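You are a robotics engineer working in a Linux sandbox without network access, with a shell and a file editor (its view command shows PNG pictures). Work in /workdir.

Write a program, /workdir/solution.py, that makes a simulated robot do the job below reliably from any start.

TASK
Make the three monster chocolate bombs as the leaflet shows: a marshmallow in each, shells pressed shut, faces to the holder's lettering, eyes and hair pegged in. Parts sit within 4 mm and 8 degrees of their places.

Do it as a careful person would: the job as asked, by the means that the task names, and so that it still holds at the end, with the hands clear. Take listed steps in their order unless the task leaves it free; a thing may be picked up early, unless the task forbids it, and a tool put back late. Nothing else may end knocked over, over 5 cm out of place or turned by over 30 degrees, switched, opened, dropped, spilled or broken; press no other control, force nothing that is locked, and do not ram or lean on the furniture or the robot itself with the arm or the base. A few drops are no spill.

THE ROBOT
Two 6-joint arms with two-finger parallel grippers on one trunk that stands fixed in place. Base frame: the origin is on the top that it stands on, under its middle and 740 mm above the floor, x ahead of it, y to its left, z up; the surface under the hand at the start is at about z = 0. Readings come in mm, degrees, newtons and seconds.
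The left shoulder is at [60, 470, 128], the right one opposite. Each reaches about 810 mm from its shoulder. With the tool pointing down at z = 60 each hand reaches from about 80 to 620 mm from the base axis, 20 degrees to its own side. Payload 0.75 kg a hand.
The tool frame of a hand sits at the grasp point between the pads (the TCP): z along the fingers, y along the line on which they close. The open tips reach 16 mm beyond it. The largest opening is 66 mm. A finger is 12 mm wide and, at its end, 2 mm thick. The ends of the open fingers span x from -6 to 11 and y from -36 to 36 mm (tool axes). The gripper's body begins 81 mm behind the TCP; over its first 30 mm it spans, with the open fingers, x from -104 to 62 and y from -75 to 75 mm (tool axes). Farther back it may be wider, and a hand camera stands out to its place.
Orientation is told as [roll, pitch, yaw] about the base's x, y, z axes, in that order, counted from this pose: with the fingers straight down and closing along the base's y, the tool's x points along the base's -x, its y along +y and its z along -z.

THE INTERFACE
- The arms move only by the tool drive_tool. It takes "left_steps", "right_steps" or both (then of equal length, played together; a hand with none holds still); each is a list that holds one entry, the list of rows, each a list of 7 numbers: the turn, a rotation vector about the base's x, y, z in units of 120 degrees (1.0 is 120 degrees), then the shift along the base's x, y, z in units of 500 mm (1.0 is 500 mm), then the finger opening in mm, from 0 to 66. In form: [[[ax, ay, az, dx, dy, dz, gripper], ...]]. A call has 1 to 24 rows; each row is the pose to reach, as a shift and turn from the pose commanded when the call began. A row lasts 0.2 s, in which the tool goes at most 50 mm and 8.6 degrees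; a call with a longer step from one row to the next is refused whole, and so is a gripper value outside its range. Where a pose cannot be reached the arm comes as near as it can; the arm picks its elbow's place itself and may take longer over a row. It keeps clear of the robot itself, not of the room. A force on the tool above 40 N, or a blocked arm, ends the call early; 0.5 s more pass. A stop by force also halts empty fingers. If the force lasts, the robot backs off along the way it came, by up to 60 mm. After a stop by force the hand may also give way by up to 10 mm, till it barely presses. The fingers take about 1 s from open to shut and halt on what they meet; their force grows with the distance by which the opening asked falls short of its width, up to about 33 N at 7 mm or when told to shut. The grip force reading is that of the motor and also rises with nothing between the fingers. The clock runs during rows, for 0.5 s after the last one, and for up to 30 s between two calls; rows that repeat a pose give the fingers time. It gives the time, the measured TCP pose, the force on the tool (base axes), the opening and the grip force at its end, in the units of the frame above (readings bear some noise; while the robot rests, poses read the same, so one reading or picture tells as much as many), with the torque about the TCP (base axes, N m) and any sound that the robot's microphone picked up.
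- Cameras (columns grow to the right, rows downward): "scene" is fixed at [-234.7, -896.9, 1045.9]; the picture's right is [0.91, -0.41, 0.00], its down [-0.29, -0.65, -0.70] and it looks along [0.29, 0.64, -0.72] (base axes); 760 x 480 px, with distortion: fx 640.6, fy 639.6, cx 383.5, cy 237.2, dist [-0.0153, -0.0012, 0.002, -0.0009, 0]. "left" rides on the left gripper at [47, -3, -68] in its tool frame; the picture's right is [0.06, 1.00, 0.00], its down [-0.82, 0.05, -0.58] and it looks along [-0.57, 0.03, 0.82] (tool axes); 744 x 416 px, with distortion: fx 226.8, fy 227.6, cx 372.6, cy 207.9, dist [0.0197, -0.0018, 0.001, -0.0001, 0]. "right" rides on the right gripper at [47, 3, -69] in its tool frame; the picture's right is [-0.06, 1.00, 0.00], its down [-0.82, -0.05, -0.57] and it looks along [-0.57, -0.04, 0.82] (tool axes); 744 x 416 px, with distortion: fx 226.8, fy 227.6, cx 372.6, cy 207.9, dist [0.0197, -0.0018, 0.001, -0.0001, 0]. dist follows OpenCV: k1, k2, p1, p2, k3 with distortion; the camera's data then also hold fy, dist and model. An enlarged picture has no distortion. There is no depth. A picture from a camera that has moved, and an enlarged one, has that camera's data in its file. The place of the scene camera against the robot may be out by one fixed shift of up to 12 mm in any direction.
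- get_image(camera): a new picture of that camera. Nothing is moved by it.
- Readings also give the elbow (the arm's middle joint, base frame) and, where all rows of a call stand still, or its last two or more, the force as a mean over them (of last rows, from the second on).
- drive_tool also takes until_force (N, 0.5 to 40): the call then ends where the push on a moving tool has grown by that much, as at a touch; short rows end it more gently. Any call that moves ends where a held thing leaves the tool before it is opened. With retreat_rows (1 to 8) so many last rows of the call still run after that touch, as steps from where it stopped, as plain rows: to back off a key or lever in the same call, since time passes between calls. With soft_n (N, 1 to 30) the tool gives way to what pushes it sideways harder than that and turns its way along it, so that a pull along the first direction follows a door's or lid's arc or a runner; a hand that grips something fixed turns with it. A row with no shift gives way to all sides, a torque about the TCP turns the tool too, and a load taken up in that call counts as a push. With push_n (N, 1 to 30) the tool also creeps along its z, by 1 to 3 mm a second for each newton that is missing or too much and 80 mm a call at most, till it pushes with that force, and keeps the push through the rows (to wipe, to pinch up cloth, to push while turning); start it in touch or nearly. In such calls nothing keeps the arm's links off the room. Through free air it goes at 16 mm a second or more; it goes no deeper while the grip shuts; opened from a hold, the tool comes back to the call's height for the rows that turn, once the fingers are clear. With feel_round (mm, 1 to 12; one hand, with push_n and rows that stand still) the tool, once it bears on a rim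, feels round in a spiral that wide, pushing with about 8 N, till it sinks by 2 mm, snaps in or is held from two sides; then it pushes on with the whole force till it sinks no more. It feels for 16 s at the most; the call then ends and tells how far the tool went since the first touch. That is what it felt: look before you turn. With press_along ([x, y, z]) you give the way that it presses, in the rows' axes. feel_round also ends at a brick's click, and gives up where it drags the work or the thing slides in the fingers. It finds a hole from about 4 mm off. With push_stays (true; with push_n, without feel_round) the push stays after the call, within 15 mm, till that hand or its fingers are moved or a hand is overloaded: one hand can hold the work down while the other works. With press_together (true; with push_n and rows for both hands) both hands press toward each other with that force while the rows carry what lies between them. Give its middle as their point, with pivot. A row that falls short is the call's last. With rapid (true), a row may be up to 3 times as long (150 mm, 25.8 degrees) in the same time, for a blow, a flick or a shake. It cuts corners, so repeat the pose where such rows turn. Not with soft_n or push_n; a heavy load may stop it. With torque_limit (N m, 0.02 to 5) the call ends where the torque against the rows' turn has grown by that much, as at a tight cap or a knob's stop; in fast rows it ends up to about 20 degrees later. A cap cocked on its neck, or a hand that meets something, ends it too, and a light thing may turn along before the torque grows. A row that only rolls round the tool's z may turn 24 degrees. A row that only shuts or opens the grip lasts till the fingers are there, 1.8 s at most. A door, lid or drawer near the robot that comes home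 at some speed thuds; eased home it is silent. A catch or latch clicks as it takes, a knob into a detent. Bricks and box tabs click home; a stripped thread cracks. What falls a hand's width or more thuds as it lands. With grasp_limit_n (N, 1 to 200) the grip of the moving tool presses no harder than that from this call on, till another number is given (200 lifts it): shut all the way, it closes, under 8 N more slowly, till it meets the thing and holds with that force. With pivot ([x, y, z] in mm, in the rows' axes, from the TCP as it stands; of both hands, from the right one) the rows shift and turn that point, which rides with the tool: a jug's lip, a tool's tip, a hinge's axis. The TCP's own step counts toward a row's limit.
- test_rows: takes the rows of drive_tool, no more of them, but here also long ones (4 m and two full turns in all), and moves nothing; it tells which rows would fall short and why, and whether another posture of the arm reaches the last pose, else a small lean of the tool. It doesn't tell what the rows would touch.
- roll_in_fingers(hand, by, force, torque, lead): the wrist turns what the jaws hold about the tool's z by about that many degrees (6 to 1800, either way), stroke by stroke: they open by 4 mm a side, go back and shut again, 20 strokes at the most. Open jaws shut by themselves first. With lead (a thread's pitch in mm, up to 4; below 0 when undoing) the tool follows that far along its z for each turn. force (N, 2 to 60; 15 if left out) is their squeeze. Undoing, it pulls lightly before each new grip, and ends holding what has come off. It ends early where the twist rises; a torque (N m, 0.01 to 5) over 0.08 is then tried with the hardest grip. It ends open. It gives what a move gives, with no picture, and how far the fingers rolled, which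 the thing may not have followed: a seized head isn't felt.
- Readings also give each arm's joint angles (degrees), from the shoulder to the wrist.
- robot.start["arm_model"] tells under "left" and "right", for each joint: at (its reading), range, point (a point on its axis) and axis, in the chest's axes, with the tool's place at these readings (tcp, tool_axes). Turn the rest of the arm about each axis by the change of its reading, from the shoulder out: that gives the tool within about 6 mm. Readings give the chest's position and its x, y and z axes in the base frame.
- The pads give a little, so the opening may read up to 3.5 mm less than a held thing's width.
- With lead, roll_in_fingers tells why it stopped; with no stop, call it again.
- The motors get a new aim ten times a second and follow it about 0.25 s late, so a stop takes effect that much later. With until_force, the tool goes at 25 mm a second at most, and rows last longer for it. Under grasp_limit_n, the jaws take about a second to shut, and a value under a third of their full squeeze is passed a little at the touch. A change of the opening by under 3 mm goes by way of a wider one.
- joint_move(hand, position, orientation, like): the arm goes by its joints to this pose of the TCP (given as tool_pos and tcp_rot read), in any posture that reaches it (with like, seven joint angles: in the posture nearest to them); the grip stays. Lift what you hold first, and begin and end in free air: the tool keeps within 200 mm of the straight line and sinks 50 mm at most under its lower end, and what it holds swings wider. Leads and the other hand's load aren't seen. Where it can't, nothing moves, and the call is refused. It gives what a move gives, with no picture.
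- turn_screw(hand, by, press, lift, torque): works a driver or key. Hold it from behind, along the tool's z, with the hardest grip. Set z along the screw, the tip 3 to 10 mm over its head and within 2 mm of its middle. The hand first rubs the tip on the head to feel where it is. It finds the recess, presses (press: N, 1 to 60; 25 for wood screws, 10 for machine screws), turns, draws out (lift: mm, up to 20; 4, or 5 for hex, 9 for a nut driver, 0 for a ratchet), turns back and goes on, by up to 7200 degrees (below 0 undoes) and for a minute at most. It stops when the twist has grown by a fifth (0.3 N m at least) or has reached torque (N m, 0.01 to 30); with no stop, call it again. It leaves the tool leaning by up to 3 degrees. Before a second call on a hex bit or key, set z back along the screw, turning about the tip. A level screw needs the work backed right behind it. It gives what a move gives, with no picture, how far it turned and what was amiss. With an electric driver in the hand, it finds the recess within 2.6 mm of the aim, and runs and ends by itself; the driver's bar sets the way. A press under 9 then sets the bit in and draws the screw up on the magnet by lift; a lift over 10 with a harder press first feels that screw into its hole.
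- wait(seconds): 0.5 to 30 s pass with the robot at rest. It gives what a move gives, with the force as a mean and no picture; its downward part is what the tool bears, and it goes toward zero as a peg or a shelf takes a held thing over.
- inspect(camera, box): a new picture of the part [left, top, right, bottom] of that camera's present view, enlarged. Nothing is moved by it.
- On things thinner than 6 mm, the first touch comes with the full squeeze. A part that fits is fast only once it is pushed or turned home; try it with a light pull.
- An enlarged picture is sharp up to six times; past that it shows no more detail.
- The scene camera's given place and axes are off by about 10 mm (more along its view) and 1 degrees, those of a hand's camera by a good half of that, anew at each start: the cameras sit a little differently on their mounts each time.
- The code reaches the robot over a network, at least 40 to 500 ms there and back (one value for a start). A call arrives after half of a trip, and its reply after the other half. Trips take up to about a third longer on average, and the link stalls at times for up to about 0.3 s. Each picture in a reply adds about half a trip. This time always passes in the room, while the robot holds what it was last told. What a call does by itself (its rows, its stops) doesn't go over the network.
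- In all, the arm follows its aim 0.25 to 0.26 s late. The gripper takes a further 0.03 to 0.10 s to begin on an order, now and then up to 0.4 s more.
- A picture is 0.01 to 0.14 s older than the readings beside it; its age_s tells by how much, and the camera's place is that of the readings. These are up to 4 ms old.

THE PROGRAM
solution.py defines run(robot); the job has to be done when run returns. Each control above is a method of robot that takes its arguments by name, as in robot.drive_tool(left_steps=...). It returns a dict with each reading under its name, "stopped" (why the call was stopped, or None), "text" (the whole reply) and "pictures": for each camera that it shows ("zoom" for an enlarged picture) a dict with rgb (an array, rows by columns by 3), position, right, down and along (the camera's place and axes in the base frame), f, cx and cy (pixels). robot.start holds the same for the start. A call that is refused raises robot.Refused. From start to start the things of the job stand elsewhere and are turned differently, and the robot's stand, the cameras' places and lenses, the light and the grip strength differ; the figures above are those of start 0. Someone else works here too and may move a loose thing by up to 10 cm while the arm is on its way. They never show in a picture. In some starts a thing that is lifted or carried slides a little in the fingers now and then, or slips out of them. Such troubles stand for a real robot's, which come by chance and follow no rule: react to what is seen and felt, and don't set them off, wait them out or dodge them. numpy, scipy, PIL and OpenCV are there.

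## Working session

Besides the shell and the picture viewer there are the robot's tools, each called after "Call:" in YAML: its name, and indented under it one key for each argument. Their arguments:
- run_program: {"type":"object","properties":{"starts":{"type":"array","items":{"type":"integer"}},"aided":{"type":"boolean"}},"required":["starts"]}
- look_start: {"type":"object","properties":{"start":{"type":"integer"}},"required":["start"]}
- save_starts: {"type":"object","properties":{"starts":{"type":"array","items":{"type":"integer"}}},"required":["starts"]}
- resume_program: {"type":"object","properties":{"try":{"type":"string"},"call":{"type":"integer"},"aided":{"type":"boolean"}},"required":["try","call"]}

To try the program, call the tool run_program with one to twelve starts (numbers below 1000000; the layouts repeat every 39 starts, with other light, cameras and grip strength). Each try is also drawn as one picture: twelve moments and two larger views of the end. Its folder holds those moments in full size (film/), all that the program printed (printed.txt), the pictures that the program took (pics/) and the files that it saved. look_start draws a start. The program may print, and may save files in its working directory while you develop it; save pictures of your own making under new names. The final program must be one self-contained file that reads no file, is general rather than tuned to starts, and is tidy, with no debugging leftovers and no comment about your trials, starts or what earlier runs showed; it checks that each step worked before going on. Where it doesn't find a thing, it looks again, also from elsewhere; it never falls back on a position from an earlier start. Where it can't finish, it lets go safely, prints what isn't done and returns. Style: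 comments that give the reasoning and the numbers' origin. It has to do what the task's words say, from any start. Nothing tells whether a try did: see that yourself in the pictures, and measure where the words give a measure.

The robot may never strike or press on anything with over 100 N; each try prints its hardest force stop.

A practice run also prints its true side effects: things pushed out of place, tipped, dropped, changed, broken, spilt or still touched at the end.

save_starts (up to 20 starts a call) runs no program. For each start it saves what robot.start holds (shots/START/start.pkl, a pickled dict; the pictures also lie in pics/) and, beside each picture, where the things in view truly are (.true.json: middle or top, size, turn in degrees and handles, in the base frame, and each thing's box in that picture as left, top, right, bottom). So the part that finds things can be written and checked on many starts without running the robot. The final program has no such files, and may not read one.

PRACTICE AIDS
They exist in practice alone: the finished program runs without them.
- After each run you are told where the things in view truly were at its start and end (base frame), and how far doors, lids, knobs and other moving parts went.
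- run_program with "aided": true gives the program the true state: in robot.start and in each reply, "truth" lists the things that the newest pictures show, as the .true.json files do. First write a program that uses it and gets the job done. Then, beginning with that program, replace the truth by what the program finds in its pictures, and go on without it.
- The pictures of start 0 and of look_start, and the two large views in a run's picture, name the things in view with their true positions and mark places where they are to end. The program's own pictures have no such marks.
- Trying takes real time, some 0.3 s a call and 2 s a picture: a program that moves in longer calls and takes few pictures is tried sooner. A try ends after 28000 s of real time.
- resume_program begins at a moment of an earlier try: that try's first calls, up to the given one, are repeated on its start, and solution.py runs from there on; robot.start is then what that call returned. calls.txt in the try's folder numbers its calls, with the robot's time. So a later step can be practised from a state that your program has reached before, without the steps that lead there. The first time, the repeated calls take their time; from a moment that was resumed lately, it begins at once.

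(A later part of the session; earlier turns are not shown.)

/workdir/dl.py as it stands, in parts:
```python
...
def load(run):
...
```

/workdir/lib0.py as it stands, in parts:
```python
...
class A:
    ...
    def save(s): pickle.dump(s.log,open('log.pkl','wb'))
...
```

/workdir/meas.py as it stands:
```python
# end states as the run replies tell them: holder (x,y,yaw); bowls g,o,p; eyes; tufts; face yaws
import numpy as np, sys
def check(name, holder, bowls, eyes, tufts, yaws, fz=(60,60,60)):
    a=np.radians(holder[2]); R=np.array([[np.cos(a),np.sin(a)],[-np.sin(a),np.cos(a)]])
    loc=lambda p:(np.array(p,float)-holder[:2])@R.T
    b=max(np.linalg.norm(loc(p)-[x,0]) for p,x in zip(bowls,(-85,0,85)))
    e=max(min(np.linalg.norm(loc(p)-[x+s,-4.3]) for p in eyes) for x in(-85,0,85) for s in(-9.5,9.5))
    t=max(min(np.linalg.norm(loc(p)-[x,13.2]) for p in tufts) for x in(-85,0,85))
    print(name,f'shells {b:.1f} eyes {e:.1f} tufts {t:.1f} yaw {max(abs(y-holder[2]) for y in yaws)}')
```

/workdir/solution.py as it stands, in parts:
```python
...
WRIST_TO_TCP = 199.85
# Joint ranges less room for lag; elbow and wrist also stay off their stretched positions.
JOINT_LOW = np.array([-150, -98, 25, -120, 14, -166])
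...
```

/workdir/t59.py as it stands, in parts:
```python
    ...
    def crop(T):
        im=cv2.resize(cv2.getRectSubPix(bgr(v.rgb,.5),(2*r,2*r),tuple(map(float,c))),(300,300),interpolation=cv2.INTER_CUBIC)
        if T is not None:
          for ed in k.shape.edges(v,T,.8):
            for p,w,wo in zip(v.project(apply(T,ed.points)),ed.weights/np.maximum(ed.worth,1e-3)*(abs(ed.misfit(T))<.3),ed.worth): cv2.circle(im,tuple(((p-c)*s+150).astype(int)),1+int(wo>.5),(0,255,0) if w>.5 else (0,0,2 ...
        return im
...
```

View /workdir/v/ends056.png

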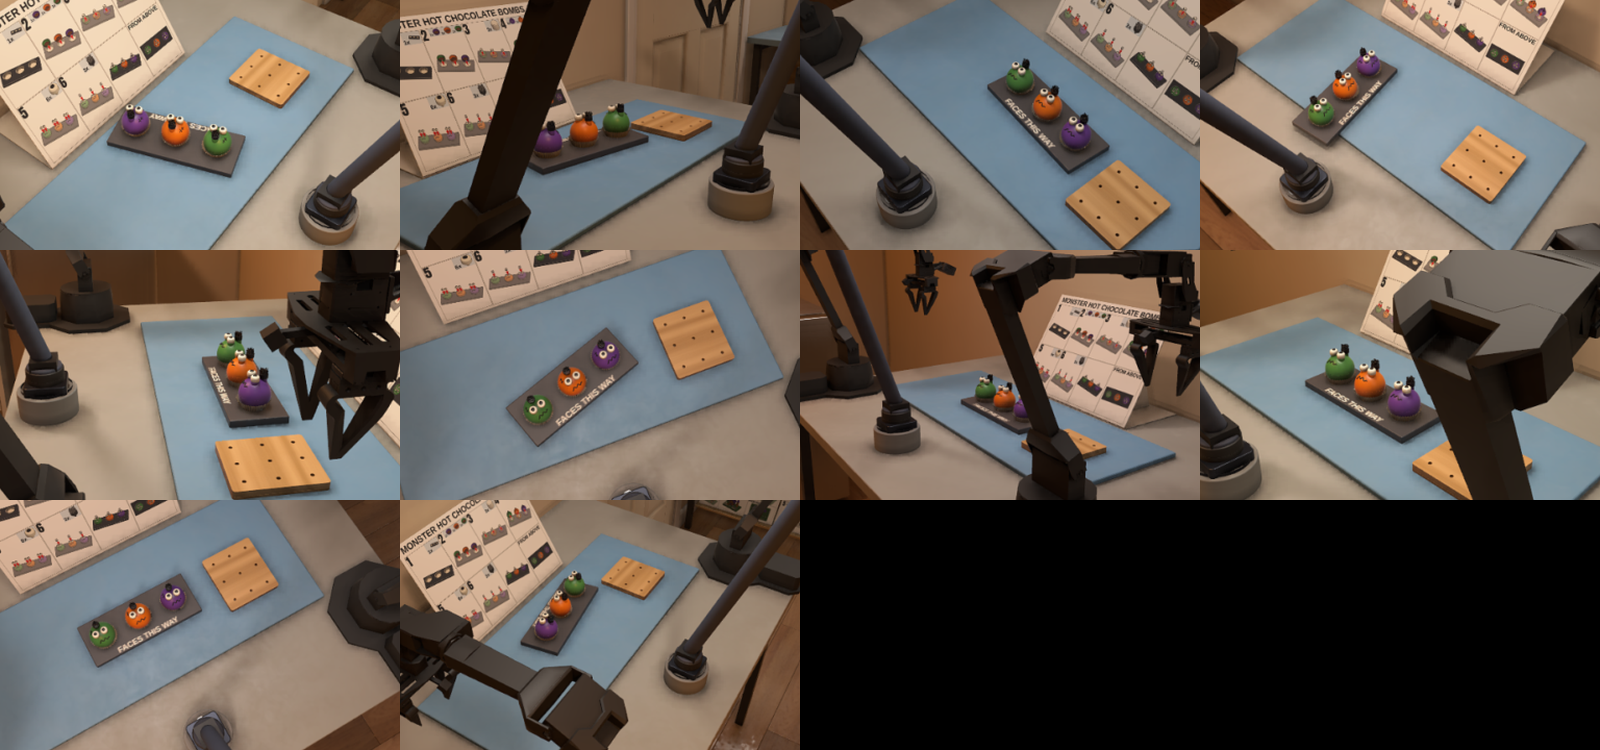

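View /workdir/v/mm056.png

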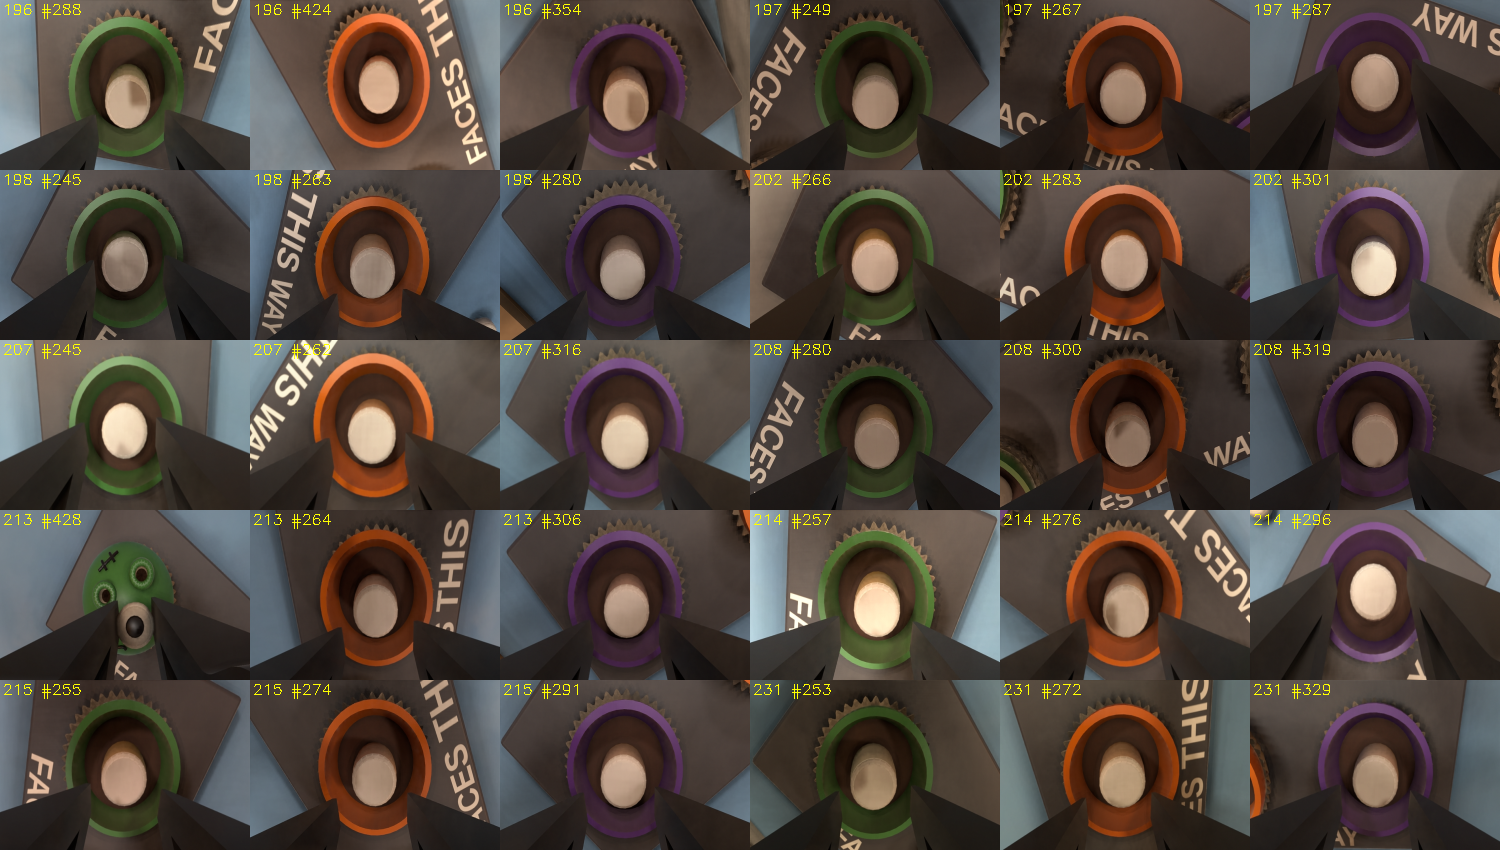

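Call:
run_program:
  starts: [195,199,200,201,203,204,205,206,209,210]

```text
start 195: the program ran to its end; ended at 1291 s after 636 calls; force stops 0; side effects: none; picture: runs/057_start195/film.png
truly, at the start (base frame, mm): case holder middle [229.0, 24.0, 26.0], turned 57.0 degrees; green bottom shell middle [104.0, 269.0, 12.0], turned 124.0 degrees; large marshmallow middle [430.0, 8.0, 22.0], turned 68.0 degrees; pegged candy eye middle [438.0, -52.0, 21.0], turned -71.0 degrees; pegged candy eye middle [417.0, -323.0, 21.0], turned -25.0 degrees; hair tuft middle [436.0, -191.0, 24.0], turned 165.0 degrees; orange bottom shell middle [207.0, 236.0, 24.0], turned -179.0 degrees; large marshmallow middle [166.0, -292.0, 22.0], turned 89.0 degrees; pegged candy eye middle [284.0, -465.0, 6.0], turned 28.0 degrees; pegged candy eye middle [209.0, -354.0, 21.0], turned -116.0 degrees; hair tuft middle [277.0, -309.0, 24.0], turned 57.0 degrees; purple bottom shell middle [400.0, 395.0, 24.0], turned 53.0 degrees; large marshmallow middle [343.0, -330.0, 22.0], turned -158.0 degrees; pegged candy eye middle [320.0, -380.0, 21.0], turned 92.0 degrees; hair tuft middle [350.0, -367.0, 24.0], turned -159.0 degrees; green face shell middle [420.0, 265.0, 29.0], turned 89.0 degrees
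truly, at the end (base frame, mm): case holder middle [229.0, 24.0, 26.0], turned 57.0 degrees; green bottom shell middle [183.0, -45.0, 38.0], turned 123.0 degrees; pegged candy eye middle [274.0, 87.0, 78.0], turned 5.0 degrees; pegged candy eye middle [192.0, -40.0, 78.0], turned 39.0 degrees; hair tuft middle [217.0, 32.0, 81.0], turned 61.0 degrees; orange bottom shell middle [228.0, 25.0, 38.0], turned -174.0 degrees; pegged candy eye middle [285.0, 102.0, 78.0], turned -13.0 degrees; pegged candy eye middle [227.0, 15.0, 78.0], turned -77.0 degrees; hair tuft middle [265.0, 104.0, 81.0], turned -75.0 degrees; purple bottom shell middle [276.0, 97.0, 38.0], turned 60.0 degrees; pegged candy eye middle [236.0, 30.0, 78.0], turned 21.0 degrees; pegged candy eye middle [181.0, -55.0, 78.0], turned -38.0 degrees; hair tuft middle [173.0, -37.0, 81.0], turned -177.0 degrees; green face shell middle [183.0, -45.0, 60.0], turned 56.0 degrees; orange face shell middle [228.0, 25.0, 60.0], turned 58.0 degrees; purple face shell middle [276.0, 97.0, 60.0], turned 56.0 degrees
Trouble: the marshmallow did not stay as it was put
All three bombs are made.

start 199: the program ran to its end; ended at 1144 s after 674 calls; force stops 0; side effects: none; picture: runs/057_start199/film.png
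truly, at the start (base frame, mm): case holder middle [290.0, 8.0, 26.0], turned -90.0 degrees; green bottom shell middle [455.0, 369.0, 24.0], turned -115.0 degrees; large marshmallow middle [386.0, -237.0, 22.0], turned 104.0 degrees; pegged candy eye middle [198.0, -139.0, 21.0], turned 35.0 degrees; pegged candy eye middle [177.0, 26.0, 21.0], turned 100.0 degrees; hair tuft middle [147.0, -71.0, 24.0], turned 29.0 degrees; orange bottom shell middle [414.0, 26.0, 24.0], turned 36.0 degrees; large marshmallow middle [315.0, -318.0, 22.0], turned 81.0 degrees; pegged candy eye middle [221.0, -365.0, 21.0], turned 179.0 degrees; pegged candy eye middle [442.0, -239.0, 21.0], turned 132.0 degrees; hair tuft middle [165.0, -108.0, 24.0], turned -175.0 degrees; purple bottom shell middle [381.0, 284.0, 24.0], turned 173.0 degrees; large marshmallow middle [392.0, -127.0, 22.0], turned 42.0 degrees; pegged candy eye middle [425.0, -46.0, 21.0], turned 45.0 degrees; pegged candy eye middle [378.0, -284.0, 21.0], turned -21.0 degrees; hair tuft middle [123.0, -244.0, 12.0], turned 156.0 degrees
truly, at the end (base frame, mm): case holder middle [290.0, 8.0, 26.0], turned -90.0 degrees; green bottom shell middle [289.0, 94.0, 38.0], turned -114.0 degrees; pegged candy eye middle [286.0, -70.0, 78.0], turned -16.0 degrees; pegged candy eye middle [285.0, 103.0, 78.0], turned -124.0 degrees; hair tuft middle [302.0, 94.0, 81.0], turned -158.0 degrees; orange bottom shell middle [290.0, 7.0, 38.0], turned 144.0 degrees; pegged candy eye middle [286.0, 16.0, 78.0], turned 20.0 degrees; pegged candy eye middle [286.0, -3.0, 78.0], turned 124.0 degrees; hair tuft middle [303.0, -79.0, 81.0], turned -172.0 degrees; purple bottom shell middle [290.0, -79.0, 38.0], turned 63.0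 degrees; pegged candy eye middle [284.0, 84.0, 78.0], turned 65.0 degrees; pegged candy eye middle [286.0, -88.0, 78.0], turned -21.0 degrees; hair tuft middle [303.0, 7.0, 81.0], turned 145.0 degrees; green face shell middle [289.0, 94.0, 60.0], turned -90.0 degrees; orange face shell middle [290.0, 7.0, 60.0], turned -90.0 degrees; purple face shell middle [290.0, -79.0, 60.0], turned -89.0 degrees
Trouble: stopped in row 7 (left hand): the held thing left the tool; the commanded pose is now the measured one
Trouble: stopped in row 8 (left hand): the held thing left the tool; the commanded pose is now the measured one
Trouble: the orange bottom shell is no longer where it was
Trouble: stopped in row 3 (left hand): the held thing left the tool; the commanded pose is now the measured one
All three bombs are made.

start 200: the program ran to its end; ended at 1177 s after 677 calls; force stops 0; side effects: none; picture: runs/057_start200/film.png
truly, at the start (base frame, mm): case holder middle [290.0, 8.0, 26.0], turned -90.0 degrees; green bottom shell middle [181.0, 285.0, 24.0], turned 159.0 degrees; large marshmallow middle [204.0, -7.0, 22.0], turned -67.0 degrees; pegged candy eye middle [191.0, 71.0, 21.0], turned -88.0 degrees; pegged candy eye middle [194.0, -310.0, 21.0], turned 32.0 degrees; hair tuft middle [406.0, -275.0, 24.0], turned 43.0 degrees; orange bottom shell middle [430.0, 239.0, 24.0], turned -64.0 degrees; large marshmallow middle [421.0, -48.0, 22.0], turned -40.0 degrees; pegged candy eye middle [321.0, -336.0, 21.0], turned -62.0 degrees; pegged candy eye middle [136.0, -130.0, 21.0], turned -106.0 degrees; hair tuft middle [195.0, -119.0, 24.0], turned 9.0 degrees; purple bottom shell middle [148.0, 135.0, 24.0], turned 85.0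 degrees; large marshmallow middle [374.0, -152.0, 22.0], turned 132.0 degrees; pegged candy eye middle [412.0, -365.0, 21.0], turned -120.0 degrees; pegged candy eye middle [126.0, -221.0, 9.0], turned -147.0 degrees; hair tuft middle [65.0, -272.0, 7.0], turned 83.0 degrees
truly, at the end (base frame, mm): case holder middle [290.0, 8.0, 26.0], turned -90.0 degrees; green bottom shell middle [289.0, 94.0, 38.0], turned 159.0 degrees; pegged candy eye middle [285.0, 103.0, 78.0], turned -168.0 degrees; pegged candy eye middle [285.0, -2.0, 78.0], turned 60.0 degrees; hair tuft middle [302.0, 6.0, 81.0], turned 140.0 degrees; orange bottom shell middle [289.0, 7.0, 38.0], turned -67.0 degrees; pegged candy eye middle [285.0, -68.0, 78.0], turned -167.0 degrees; pegged candy eye middle [285.0, 84.0, 78.0], turned -97.0 degrees; hair tuft middle [302.0, 94.0, 81.0], turned -124.0 degrees; purple bottom shell middle [290.0, -77.0, 38.0], turned 91.0 degrees; pegged candy eye middle [285.0, 16.0, 78.0], turned -97.0 degrees; pegged candy eye middle [287.0, -87.0, 78.0], turned -89.0 degrees; hair tuft middle [304.0, -76.0, 81.0], turned -60.0 degrees; green face shell middle [289.0, 94.0, 60.0], turned -90.0 degrees; orange face shell middle [289.0, 7.0, 60.0], turned -93.0 degrees; purple face shell middle [290.0, -77.0, 60.0], turned -87.0 degrees
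Trouble: the purple face shell is not in the fingers as it was
Trouble: the eye is not in the fingers as it was
All three bombs are made.

start 201: the program ran to its end; ended at 1070 s after 591 calls; force stops 0; side effects: none; picture: runs/057_start201/film.png
truly, at the start (base frame, mm): case holder middle [290.0, 8.0, 26.0], turned -90.0 degrees; green bottom shell middle [194.0, 110.0, 24.0], turned -102.0 degrees; large marshmallow middle [375.0, -15.0, 22.0], turned 78.0 degrees; pegged candy eye middle [324.0, -338.0, 21.0], turned 131.0 degrees; pegged candy eye middle [416.0, -208.0, 21.0], turned -68.0 degrees; hair tuft middle [156.0, -257.0, 24.0], turned -120.0 degrees; orange bottom shell middle [343.0, 310.0, 24.0], turned 45.0 degrees; large marshmallow middle [445.0, -288.0, 22.0], turned 38.0 degrees; pegged candy eye middle [321.0, -238.0, 26.0], turned 0.0 degrees; pegged candy eye middle [379.0, -269.0, 21.0], turned 169.0 degrees; hair tuft middle [143.0, -69.0, 24.0], turned 123.0 degrees; purple bottom shell middle [148.0, 205.0, 24.0], turned 46.0 degrees; large marshmallow middle [196.0, -350.0, 22.0], turned -126.0 degrees; pegged candy eye middle [328.0, -151.0, 21.0], turned 59.0 degrees; pegged candy eye middle [108.0, -33.0, 9.0], turned -21.0 degrees; hair tuft middle [113.0, -228.0, 12.0], turned -170.0 degrees
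truly, at the end (base frame, mm): case holder middle [290.0, 8.0, 26.0], turned -90.0 degrees; pegged candy eye middle [285.0, 85.0, 78.0], turned 100.0 degrees; pegged candy eye middle [286.0, -87.0, 78.0], turned -92.0 degrees; hair tuft middle [303.0, 6.0, 81.0], turned -54.0 degrees; orange bottom shell middle [290.0, 6.0, 38.0], turned 45.0 degrees; pegged candy eye middle [286.0, 16.0, 78.0], turned 23.0 degrees; pegged candy eye middle [286.0, -69.0, 78.0], turned 132.0 degrees; hair tuft middle [303.0, 93.0, 81.0], turned 69.0 degrees; purple bottom shell middle [290.0, -78.0, 38.0], turned 109.0 degrees; pegged candy eye middle [286.0, -3.0, 78.0], turned 83.0 degrees; pegged candy eye middle [286.0, 103.0, 78.0], turned -42.0 degrees; hair tuft middle [303.0, -78.0, 81.0], turned -114.0 degrees; green face shell middle [290.0, 94.0, 60.0], turned -93.0 degrees; orange face shell middle [290.0, 6.0, 60.0], turned -91.0 degrees; purple face shell middle [290.0, -78.0, 60.0], turned -89.0 degrees
All three bombs are made.

start 203: the program ran to its end; ended at 1057 s after 627 calls; force stops 0; side effects: none; picture: runs/057_start203/film.png
truly, at the start (base frame, mm): case holder middle [243.0, -33.0, 26.0], turned 0.0 degrees; green bottom shell middle [186.0, 70.0, 24.0], turned -5.0 degrees; large marshmallow middle [482.0, -238.0, 11.0], turned -89.0 degrees; pegged candy eye middle [126.0, 46.0, 9.0], turned -111.0 degrees; pegged candy eye middle [228.0, -136.0, 21.0], turned -173.0 degrees; hair tuft middle [121.0, -113.0, 12.0], turned 156.0 degrees; orange bottom shell middle [141.0, 164.0, 24.0], turned 169.0 degrees; large marshmallow middle [321.0, -408.0, 11.0], turned -179.0 degrees; pegged candy eye middle [372.0,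 -351.0, 21.0], turned 140.0 degrees; pegged candy eye middle [363.0, 72.0, 21.0], turned 42.0 degrees; hair tuft middle [299.0, 67.0, 24.0], turned 10.0 degrees; purple bottom shell middle [463.0, 344.0, 24.0], turned 169.0 degrees; large marshmallow middle [415.0, -77.0, 22.0], turned 177.0 degrees; pegged candy eye middle [409.0, -140.0, 21.0], turned -165.0 degrees; pegged candy eye middle [358.0, -312.0, 21.0], turned 136.0 degrees; hair tuft middle [278.0, -164.0, 24.0], turned 135.0 degrees
truly, at the end (base frame, mm): case holder middle [243.0, -33.0, 26.0], turned 0.0 degrees; green bottom shell middle [159.0, -33.0, 38.0], turned -3.0 degrees; pegged candy eye middle [318.0, -38.0, 78.0], turned -85.0 degrees; pegged candy eye middle [150.0, -37.0, 78.0], turned -127.0 degrees; hair tuft middle [242.0, -18.0, 81.0], turned 99.0 degrees; orange bottom shell middle [243.0, -32.0, 38.0], turned 174.0 degrees; pegged candy eye middle [233.0, -36.0, 78.0], turned -151.0 degrees; pegged candy eye middle [253.0, -35.0, 78.0], turned 26.0 degrees; hair tuft middle [328.0, -20.0, 81.0], turned -67.0 degrees; purple bottom shell middle [327.0, -34.0, 38.0], turned -126.0 degrees; large marshmallow middle [157.0, -33.0, 45.0], turned 177.0 degrees; pegged candy eye middle [168.0, -37.0, 78.0], turned -117.0 degrees; pegged candy eye middle [337.0, -38.0, 78.0], turned 167.0 degrees; hair tuft middle [159.0, -20.0, 81.0], turned 149.0 degrees; green face shell middle [159.0, -33.0, 60.0], turned -1.0 degrees; orange face shell middle [243.0, -32.0, 60.0], turned 1.0 degrees
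All three bombs are made.

start 204: the program ran to its end; ended at 1079 s after 633 calls; force stops 0; side effects: none; picture: runs/057_start204/film.png
truly, at the start (base frame, mm): case holder middle [272.0, 20.0, 26.0], turned 95.0 degrees; green bottom shell middle [249.0, 315.0, 24.0], turned -60.0 degrees; large marshmallow middle [360.0, -325.0, 22.0], turned -61.0 degrees; pegged candy eye middle [173.0, -131.0, 21.0], turned 64.0 degrees; pegged candy eye middle [169.0, -70.0, 21.0], turned -70.0 degrees; hair tuft middle [343.0, -150.0, 24.0], turned 5.0 degrees; orange bottom shell middle [387.0, 137.0, 24.0], turned -91.0 degrees; large marshmallow middle [437.0, -316.0, 22.0], turned 72.0 degrees; pegged candy eye middle [199.0, -371.0, 21.0], turned -89.0 degrees; pegged candy eye middle [113.0, 102.0, 9.0], turned 47.0 degrees; hair tuft middle [120.0, -5.0, 12.0], turned 8.0 degrees; purple bottom shell middle [106.0, 255.0, 12.0], turned -2.0 degrees; large marshmallow middle [448.0, -108.0, 22.0], turned -168.0 degrees; pegged candy eye middle [369.0, 45.0, 21.0], turned -159.0 degrees; pegged candy eye middle [176.0, -229.0, 21.0], turned 54.0 degrees; hair tuft middle [380.0, -90.0, 24.0], turned -97.0 degrees
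truly, at the end (base frame, mm): case holder middle [272.0, 20.0, 26.0], turned 95.0 degrees; green bottom shell middle [281.0, -65.0, 38.0], turned -7.0 degrees; pegged candy eye middle [285.0, -74.0, 78.0], turned 21.0 degrees; pegged candy eye middle [269.0, 96.0, 78.0], turned -173.0 degrees; hair tuft middle [268.0, -66.0, 81.0], turned -75.0 degrees; orange bottom shell middle [271.0, 21.0, 38.0], turned -92.0 degrees; pegged candy eye middle [284.0, -55.0, 78.0], turned -70.0 degrees; pegged candy eye middle [275.0, 31.0, 78.0], turned -15.0 degrees; hair tuft middle [251.0, 104.0, 81.0], turned -142.0 degrees; purple bottom shell middle [264.0, 105.0, 38.0], turned 18.0 degrees; pegged candy eye middle [268.0, 114.0, 78.0], turned -105.0 degrees; pegged candy eye middle [276.0, 12.0, 78.0], turned 26.0 degrees; hair tuft middle [258.0, 19.0, 81.0], turned 178.0 degrees; green face shell middle [281.0, -65.0, 60.0], turned 94.0 degrees; orange face shell middle [271.0, 21.0, 60.0], turned 94.0 degrees; purple face shell middle [264.0, 105.0, 60.0], turned 94.0 degrees
All three bombs are made.

start 205: the program ran to its end; ended at 1099 s after 593 calls; force stops 0; side effects: none; picture: runs/057_start205/film.png
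truly, at the start (base frame, mm): case holder middle [312.0, 59.0, 26.0], turned -19.0 degrees; green bottom shell middle [197.0, 353.0, 24.0], turned 22.0 degrees; large marshmallow middle [441.0, -166.0, 22.0], turned 70.0 degrees; pegged candy eye middle [195.0, -160.0, 21.0], turned -141.0 degrees; pegged candy eye middle [285.0, -148.0, 21.0], turned -81.0 degrees; hair tuft middle [423.0, -128.0, 24.0], turned -76.0 degrees; orange bottom shell middle [214.0, 200.0, 24.0], turned 0.0 degrees; large marshmallow middle [301.0, -374.0, 22.0], turned 160.0 degrees; pegged candy eye middle [369.0, -89.0, 21.0], turned -60.0 degrees; pegged candy eye middle [138.0, -323.0, 21.0], turned 116.0 degrees; hair tuft middle [371.0, -341.0, 24.0], turned 82.0 degrees; purple bottom shell middle [108.0, -71.0, 12.0], turned 98.0 degrees; large marshmallow middle [369.0, -215.0, 22.0], turned 77.0 degrees; pegged candy eye middle [261.0, -55.0, 21.0], turned -49.0 degrees; pegged candy eye middle [354.0, -165.0, 21.0], turned -156.0 degrees; hair tuft middle [318.0, -329.0, 24.0], turned -170.0 degrees
truly, at the end (base frame, mm): case holder middle [312.0, 59.0, 26.0], turned -19.0 degrees; green bottom shell middle [231.0, 85.0, 38.0], turned 21.0 degrees; pegged candy eye middle [399.0, 24.0, 78.0], turned -61.0 degrees; pegged candy eye middle [380.0, 30.0, 78.0], turned -163.0 degrees; hair tuft middle [395.0, 43.0, 81.0], turned -147.0 degrees; orange bottom shell middle [311.0, 58.0, 38.0], turned 6.0 degrees; pegged candy eye middle [239.0, 79.0, 78.0], turned -51.0 degrees; pegged candy eye middle [319.0, 51.0, 78.0], turned 10.0 degrees; hair tuft middle [235.0, 98.0, 81.0], turned 23.0 degrees; purple bottom shell middle [391.0, 31.0, 38.0], turned 93.0 degrees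; pegged candy eye middle [221.0, 84.0, 78.0], turned -123.0 degrees; pegged candy eye middle [301.0, 57.0, 78.0], turned -154.0 degrees; hair tuft middle [315.0, 71.0, 81.0], turned 157.0 degrees; green face shell middle [231.0, 85.0, 60.0], turned -18.0 degrees; orange face shell middle [311.0, 58.0, 60.0], turned -17.0 degrees; purple face shell middle [391.0, 31.0, 60.0], turned -17.0 degrees
All three bombs are made.

start 206: the program ran to its end; ended at 1074 s after 616 calls; force stops 0; side effects: none; picture: runs/057_start206/film.png
truly, at the start (base frame, mm): case holder middle [356.0, 3.0, 26.0], turned 70.0 degrees; green bottom shell middle [107.0, 279.0, 12.0], turned -103.0 degrees; large marshmallow middle [211.0, -149.0, 22.0], turned 87.0 degrees; pegged candy eye middle [400.0, -367.0, 21.0], turned -124.0 degrees; pegged candy eye middle [290.0, -427.0, 7.0], turned 175.0 degrees; hair tuft middle [401.0, -296.0, 24.0], turned -93.0 degrees; orange bottom shell middle [193.0, -5.0, 24.0], turned 13.0 degrees; pegged candy eye middle [366.0, -270.0, 21.0], turned 63.0 degrees; hair tuft middle [357.0, -340.0, 24.0], turned 115.0 degrees; purple bottom shell middle [268.0, 389.0, 24.0], turned 21.0 degrees; large marshmallow middle [404.0, -169.0, 22.0], turned -60.0 degrees; pegged candy eye middle [408.0, -250.0, 21.0], turned -167.0 degrees; pegged candy eye middle [178.0, -337.0, 21.0], turned 89.0 degrees; hair tuft middle [318.0, -341.0, 24.0], turned -138.0 degrees; green face shell middle [418.0, 348.0, 29.0], turned -89.0 degrees; orange face shell middle [143.0, 79.0, 29.0], turned 83.0 degrees
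truly, at the end (base frame, mm): case holder middle [356.0, 3.0, 26.0], turned 70.0 degrees; green bottom shell middle [328.0, -78.0, 38.0], turned -40.0 degrees; pegged candy eye middle [329.0, -89.0, 78.0], turned 180.0 degrees; pegged candy eye middle [384.0, 73.0, 78.0], turned -115.0 degrees; hair tuft middle [316.0, -74.0, 81.0], turned 21.0 degrees; orange bottom shell middle [356.0, 2.0, 38.0], turned 9.0 degrees; pegged candy eye middle [363.0, 9.0, 78.0], turned 45.0 degrees; pegged candy eye middle [391.0, 91.0, 78.0], turned -50.0 degrees; hair tuft middle [344.0, 7.0, 81.0], turned 150.0 degrees; purple bottom shell middle [384.0, 83.0, 38.0], turned 22.0 degrees; pegged candy eye middle [335.0, -71.0, 78.0], turned 121.0 degrees; pegged candy eye middle [356.0, -8.0, 78.0], turned -28.0 degrees; hair tuft middle [371.0, 89.0, 81.0], turned 146.0 degrees; green face shell middle [328.0, -78.0, 60.0], turned 70.0 degrees; orange face shell middle [356.0, 2.0, 60.0], turned 68.0 degrees; purple face shell middle [384.0, 83.0, 60.0], turned 69.0 degrees
All three bombs are made.

start 209: the program ran to its end; ended at 1389 s after 664 calls; force stops 0; side effects: none; picture: runs/057_start209/film.png
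truly, at the start (base frame, mm): case holder middle [290.0, 8.0, 26.0], turned -90.0 degrees; green bottom shell middle [388.0, 2.0, 24.0], turned 98.0 degrees; large marshmallow middle [210.0, -144.0, 22.0], turned -51.0 degrees; pegged candy eye middle [421.0, -363.0, 21.0], turned -112.0 degrees; pegged candy eye middle [239.0, -324.0, 21.0], turned 151.0 degrees; hair tuft middle [62.0, -72.0, 8.0], turned 71.0 degrees; orange bottom shell middle [459.0, 329.0, 24.0], turned -167.0 degrees; large marshmallow middle [187.0, -290.0, 22.0], turned -109.0 degrees; pegged candy eye middle [209.0, 33.0, 21.0], turned -77.0 degrees; pegged candy eye middle [344.0, -317.0, 21.0], turned -127.0 degrees; hair tuft middle [296.0, -323.0, 19.0], turned -180.0 degrees; purple bottom shell middle [106.0, 122.0, 12.0], turned 145.0 degrees; large marshmallow middle [490.0, -262.0, 11.0], turned -89.0 degrees; pegged candy eye middle [420.0, -111.0, 21.0], turned -117.0 degrees; pegged candy eye middle [349.0, -413.0, 7.0], turned -180.0 degrees; hair tuft middle [170.0, -177.0, 24.0], turned 102.0 degrees
truly, at the end (base frame, mm): case holder middle [290.0, 8.0, 26.0], turned -90.0 degrees; pegged candy eye middle [286.0, 103.0, 78.0], turned 30.0 degrees; pegged candy eye middle [286.0, -86.0, 78.0], turned 94.0 degrees; hair tuft middle [302.0, 9.0, 81.0], turned -58.0 degrees; orange bottom shell middle [289.0, 9.0, 38.0], turned -167.0 degrees; pegged candy eye middle [285.0, 84.0, 78.0], turned 102.0 degrees; pegged candy eye middle [284.0, 18.0, 78.0], turned -119.0 degrees; hair tuft middle [303.0, -76.0, 81.0], turned 167.0 degrees; purple bottom shell middle [290.0, -76.0, 38.0], turned 162.0 degrees; pegged candy eye middle [284.0, -1.0, 78.0], turned 159.0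 degrees; pegged candy eye middle [286.0, -67.0, 78.0], turned 176.0 degrees; hair tuft middle [304.0, 92.0, 81.0], turned 43.0 degrees; green face shell middle [290.0, 93.0, 60.0], turned -92.0 degrees; orange face shell middle [289.0, 9.0, 60.0], turned -90.0 degrees; purple face shell middle [290.0, -76.0, 60.0], turned -89.0 degrees
Trouble: the eye is not in the fingers as it was
All three bombs are made.

start 210: the program ran to its end; ended at 1159 s after 628 calls; force stops 0; side effects: none; picture: runs/057_start210/film.png
truly, at the start (base frame, mm): case holder middle [290.0, 8.0, 26.0], turned -90.0 degrees; green bottom shell middle [216.0, 288.0, 24.0], turned -122.0 degrees; large marshmallow middle [202.0, -83.0, 22.0], turned 112.0 degrees; pegged candy eye middle [413.0, -307.0, 21.0], turned -175.0 degrees; pegged candy eye middle [337.0, -411.0, 9.0], turned -147.0 degrees; hair tuft middle [475.0, -308.0, 12.0], turned -46.0 degrees; orange bottom shell middle [203.0, 198.0, 24.0], turned -62.0 degrees; large marshmallow middle [436.0, -144.0, 22.0], turned 93.0 degrees; pegged candy eye middle [382.0, -376.0, 21.0], turned 124.0 degrees; hair tuft middle [455.0, -110.0, 24.0], turned 69.0 degrees; purple bottom shell middle [399.0, -12.0, 24.0], turned -131.0 degrees; large marshmallow middle [268.0, -400.0, 11.0], turned 1.0 degrees; pegged candy eye middle [188.0, -341.0, 21.0], turned 28.0 degrees; pegged candy eye middle [463.0, -260.0, 21.0], turned -83.0 degrees; green face shell middle [452.0, 299.0, 29.0], turned 158.0 degrees; orange face shell middle [107.0, 103.0, 17.0], turned -61.0 degrees
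truly, at the end (base frame, mm): case holder middle [289.0, 9.0, 26.0], turned -90.0 degrees; green bottom shell middle [288.0, 93.0, 38.0], turned -120.0 degrees; pegged candy eye middle [284.0, -2.0, 78.0], turned 149.0 degrees; pegged candy eye middle [284.0, -69.0, 78.0], turned -168.0 degrees; hair tuft middle [301.0, 7.0, 81.0], turned -50.0 degrees; orange bottom shell middle [288.0, 8.0, 38.0], turned -62.0 degrees; pegged candy eye middle [285.0, -87.0, 78.0], turned 97.0 degrees; pegged candy eye middle [284.0, 83.0, 78.0], turned -93.0 degrees; hair tuft middle [302.0, -78.0, 81.0], turned -61.0 degrees; purple bottom shell middle [288.0, -78.0, 38.0], turned -119.0 degrees; pegged candy eye middle [284.0, 102.0, 78.0], turned -64.0 degrees; pegged candy eye middle [284.0, 17.0, 78.0], turned -59.0 degrees; hair tuft middle [301.0, 93.0, 81.0], turned -14.0 degrees; green face shell middle [288.0, 93.0, 60.0], turned -91.0 degrees; orange face shell middle [288.0, 8.0, 60.0], turned -91.0 degrees; purple face shell middle [288.0, -78.0, 60.0], turned -90.0 degrees
Trouble: the purple bottom shell is no longer where it was
All three bombs are made.
```

```bash
cd /workdir && cmp solution.py runs/057_start195/solution.py && cmp solution.py final_050.py && echo identical && cat > m057.py <<'EOF'
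from meas import check
H=(290,8,-90)
# shells: the face's middle where the bottom shell is not listed
check(195,(229,24,57),[(183,-45),(228,25),(276,97)],[(274,87),(192,-40),(285,102),(227,15),(236,30),(181,-55)],[(217,32),(265,104),(173,-37)],[56,58,56])
check(199,H,[(289,94),(290,7),(290,-79)],[(286,-70),(285,103),(286,16),(286,-3),(284,84),(286,-88)],[(302,94),(303,-79),(303,7)],[-90,-90,-89])
check(200,H,[(289,94),(289,7),(290,-77)],[(285,103),(285,-2),(285,-68),(285,84),(285,16),(287,-87)],[(302,6),(302,94),(304,-76)],[-90,-93,-87])
check(201,H,[(290,94),(290,6),(290,-78)],[(285,85),(286,-87),(286,16),(286,-69),(286,-3),(286,103)],[(303,6),(303,93),(303,-78)],[-93,-91,-89])
check(203,(243,-33,0),[(159,-33),(243,-32),(327,-34)],[(318,-38),(150,-37),(233,-36),(253,-35),(168,-37),(337,-38)],[(242,-18),(328,-20),(159,-20)],[-1,1])
check(204,(272,20,95),[(281,-65),(271,21),(264,105)],[(285,-74),(269,96),(284,-55),(275,31),(268,114),(276,12)],[(268,-66),(251,104),(258,19)],[94,94,94])
check(205,(312,59,-19),[(231,85),(311,58),(391,31)],[(399,24),(380,30),(239,79),(319,51),(221,84),(301,57)],[(395,43),(235,98),(315,71)],[-18,-17,-17])
check(206,(356,3,70),[(328,-78),(356,2),(384,83)],[(329,-89),(384,73),(363,9),(391,91),(335,-71),(356,-8)],[(316,-74),(344,7),(371,89)],[70,68,69])
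check(209,H,[(290,93),(289,9),(290,-76)],[(286,103),(286,-86),(285,84),(284,18),(284,-1),(286,-67)],[(302,9),(303,-76),(304,92)],[-92,-90,-89])
check(210,(289,9,-90),[(288,93),(288,8),(288,-78)],[(284,-2),(284,-69),(285,-87),(284,83),(284,102),(284,17)],[(301,7),(302,-78),(301,93)],[-91,-91,-90])
EOF
python3 m057.py
cat > sheets.py <<'EOF'
# end pictures, and the last close picture of each marshmallow standing in its shell
from PIL import Image
import glob, json, numpy as np, cv2
def ends(batch,S):
    out=Image.new('RGB',(4*400,3*250))
    for i,s in enumerate(S):
        im=Image.open(sorted(glob.glob(f'/workdir/runs/{batch}_start{s}/film/*.png'))[-1]); W,H=im.size
        out.paste(im.crop((W*.2,H*.2,W*.8,H*.8)).resize((400,250),Image.LANCZOS),(i%4*400,i//4*250))
    out.save(f'/workdir/v/ends{batch}.png')
def fillings(name,Hs):
    out=np.zeros(((len(Hs)+1)//2*150,6*220,3),np.uint8)
    for i,((batch,s),(x,y,a)) in enumerate(Hs.items()):
        a=np.radians(a); last={}
        for f in sorted(glob.glob(f'/workdir/runs/{batch}_start{s}/pics/*_zoom.json')):
            j=json.load(open(f)); n=int(f.split('/')[-1][:3])
            if not 190<n<520: continue
            im=cv2.imread(f[:-4]+'png'); h,w=im.shape[:2]
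            p=np.array(j['position']); d=np.array(j['along'])+np.array(j['right'])*(w/2-j['cx'])/j['f']+np.array(j['down'])*(h/2-j['cy'])/j['f']
            g=p+d*(45-p[2])/d[2]; l=np.array([[np.cos(a),np.sin(a)],[-np.sin(a),np.cos(a)]])@(g[:2]-[x,y]); k=int(np.clip(round(l[0]/85),-1,1))
            c=im[int(h*.5):int(h*.64),int(w*.47):int(w*.53)].reshape(-1,3).astype(float); m=np.median(c,0)
            if np.hypot(l[0]-85*k,l[1])<22 and m.min()>60 and m.min()/m.max()>.6 and c.std(0).mean()<24 and m[2]>m[0] and j['f']>450: last[k+1]=(n,im)
        for k,(n,im) in last.items():
            im=cv2.resize(im,(220,150),interpolation=cv2.INTER_AREA); cv2.putText(im,f'{s} #{n}',(2,14),0,.5,(0,255,255),1)
            out[i//2*150:i//2*150+150,(i%2*3+k)*220:(i%2*3+k+1)*220]=im
    cv2.imwrite(f'/workdir/v/mm{name}.png',out)
EOF
python3 -c "
from sheets import *
H=(290,8,-90); Hs={195:(229,24,57),199:H,200:H,201:H,203:(243,-33,0),204:(272,20,95),205:(312,59,-19),206:(356,3,70),209:H,210:H}
ends('057',list(Hs)); fillings('057',{**{('057',s):v for s,v in Hs.items()},('056',213):H})"
```

```text
identical
195 shells 2.3 eyes 2.6 tufts 3.4 yaw 1
199 shells 2.0 eyes 2.5 tufts 2.0 yaw 1
200 shells 1.4 eyes 1.7 tufts 2.3 yaw 3
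201 shells 2.0 eyes 1.7 tufts 2.0 yaw 3
203 shells 1.4 eyes 2.4 tufts 2.1 yaw 1
204 shells 1.6 eyes 1.6 tufts 1.8 yaw 1
205 shells 1.8 eyes 2.0 tufts 1.9 yaw 2
206 shells 1.6 eyes 2.2 tufts 2.3 yaw 2
209 shells 1.4 eyes 1.8 tufts 1.6 yaw 2
210 shells 2.2 eyes 2.6 tufts 2.3 yaw 1
```

View /workdir/v/ends057.png

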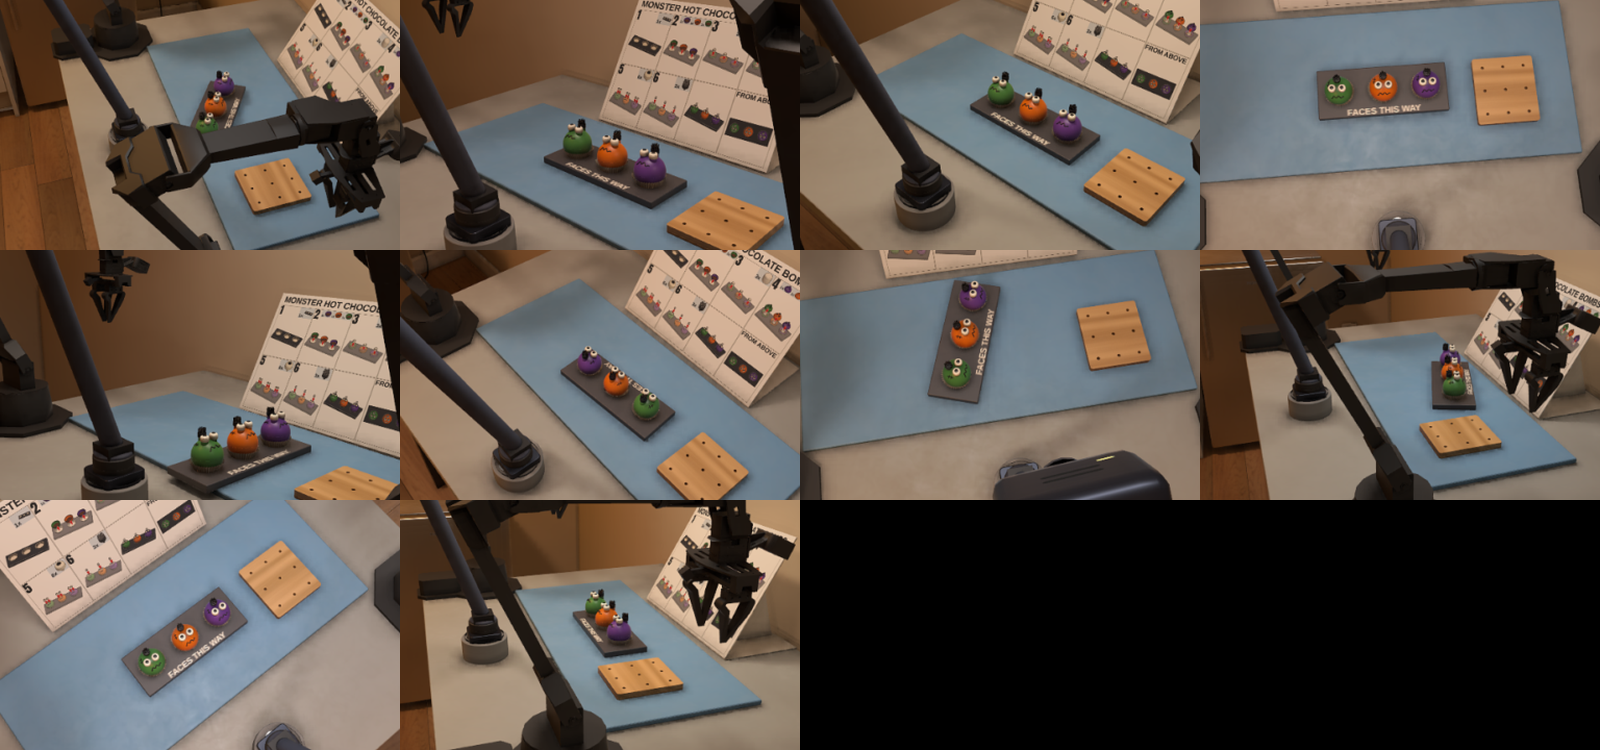

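View /workdir/v/mm057.png

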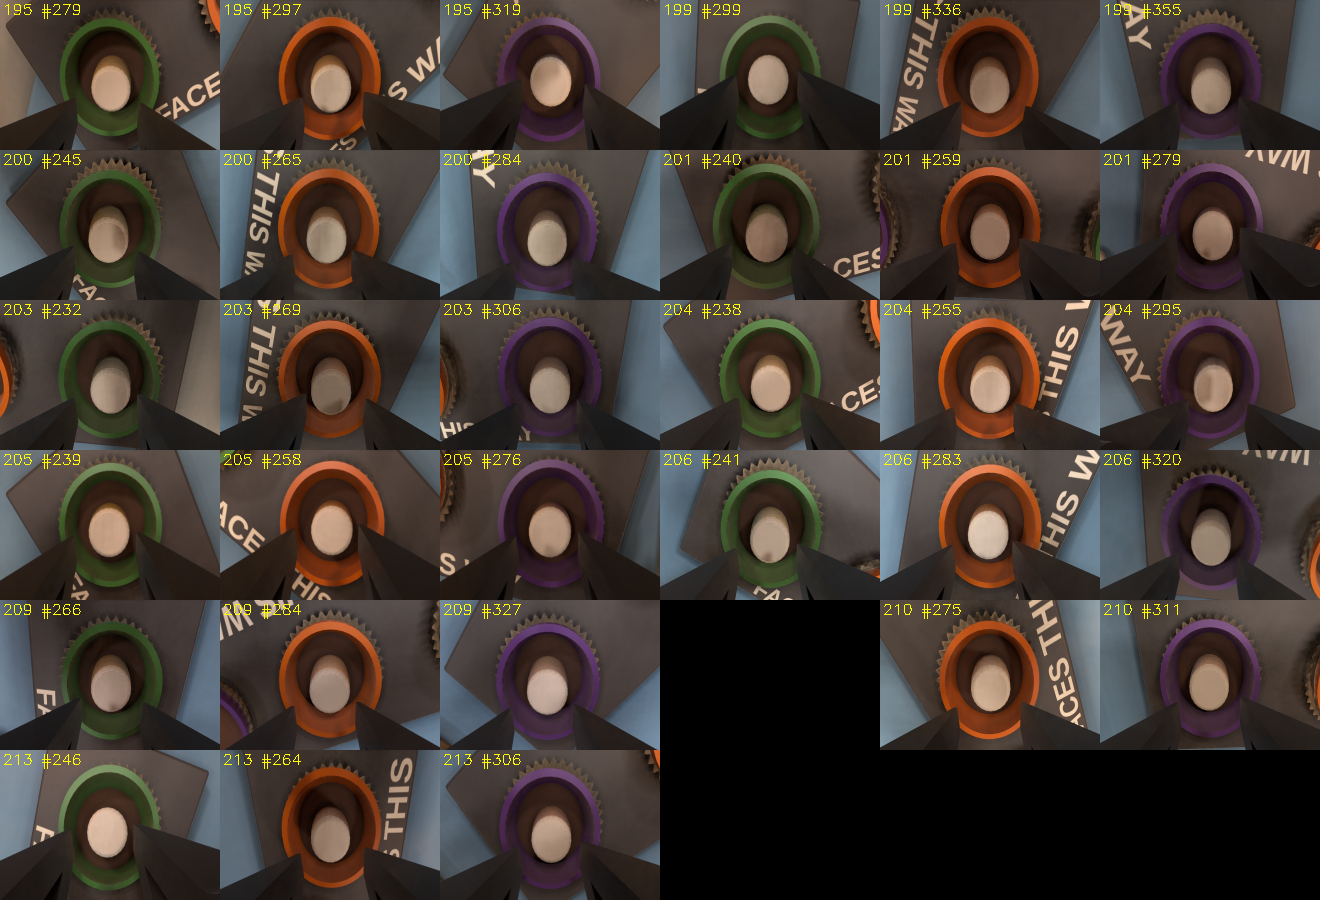

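```bash
cd /workdir && python3 - <<'EOF'
import glob, cv2, numpy as np
fs=[f for f in sorted(glob.glob('runs/057_start210/pics/*_zoom.png')) if 225<int(f.split('/')[-1][:3])<275]
ims=[]
for f in fs[:8]:
    im=cv2.resize(cv2.imread(f),(200,135),interpolation=cv2.INTER_AREA); cv2.putText(im,f.split('/')[-1][:3],(2,14),0,.5,(0,255,255),1); ims.append(im)
cv2.imwrite('v/s1.png',np.hstack(ims))
EOF
```

```text
(no output)
```

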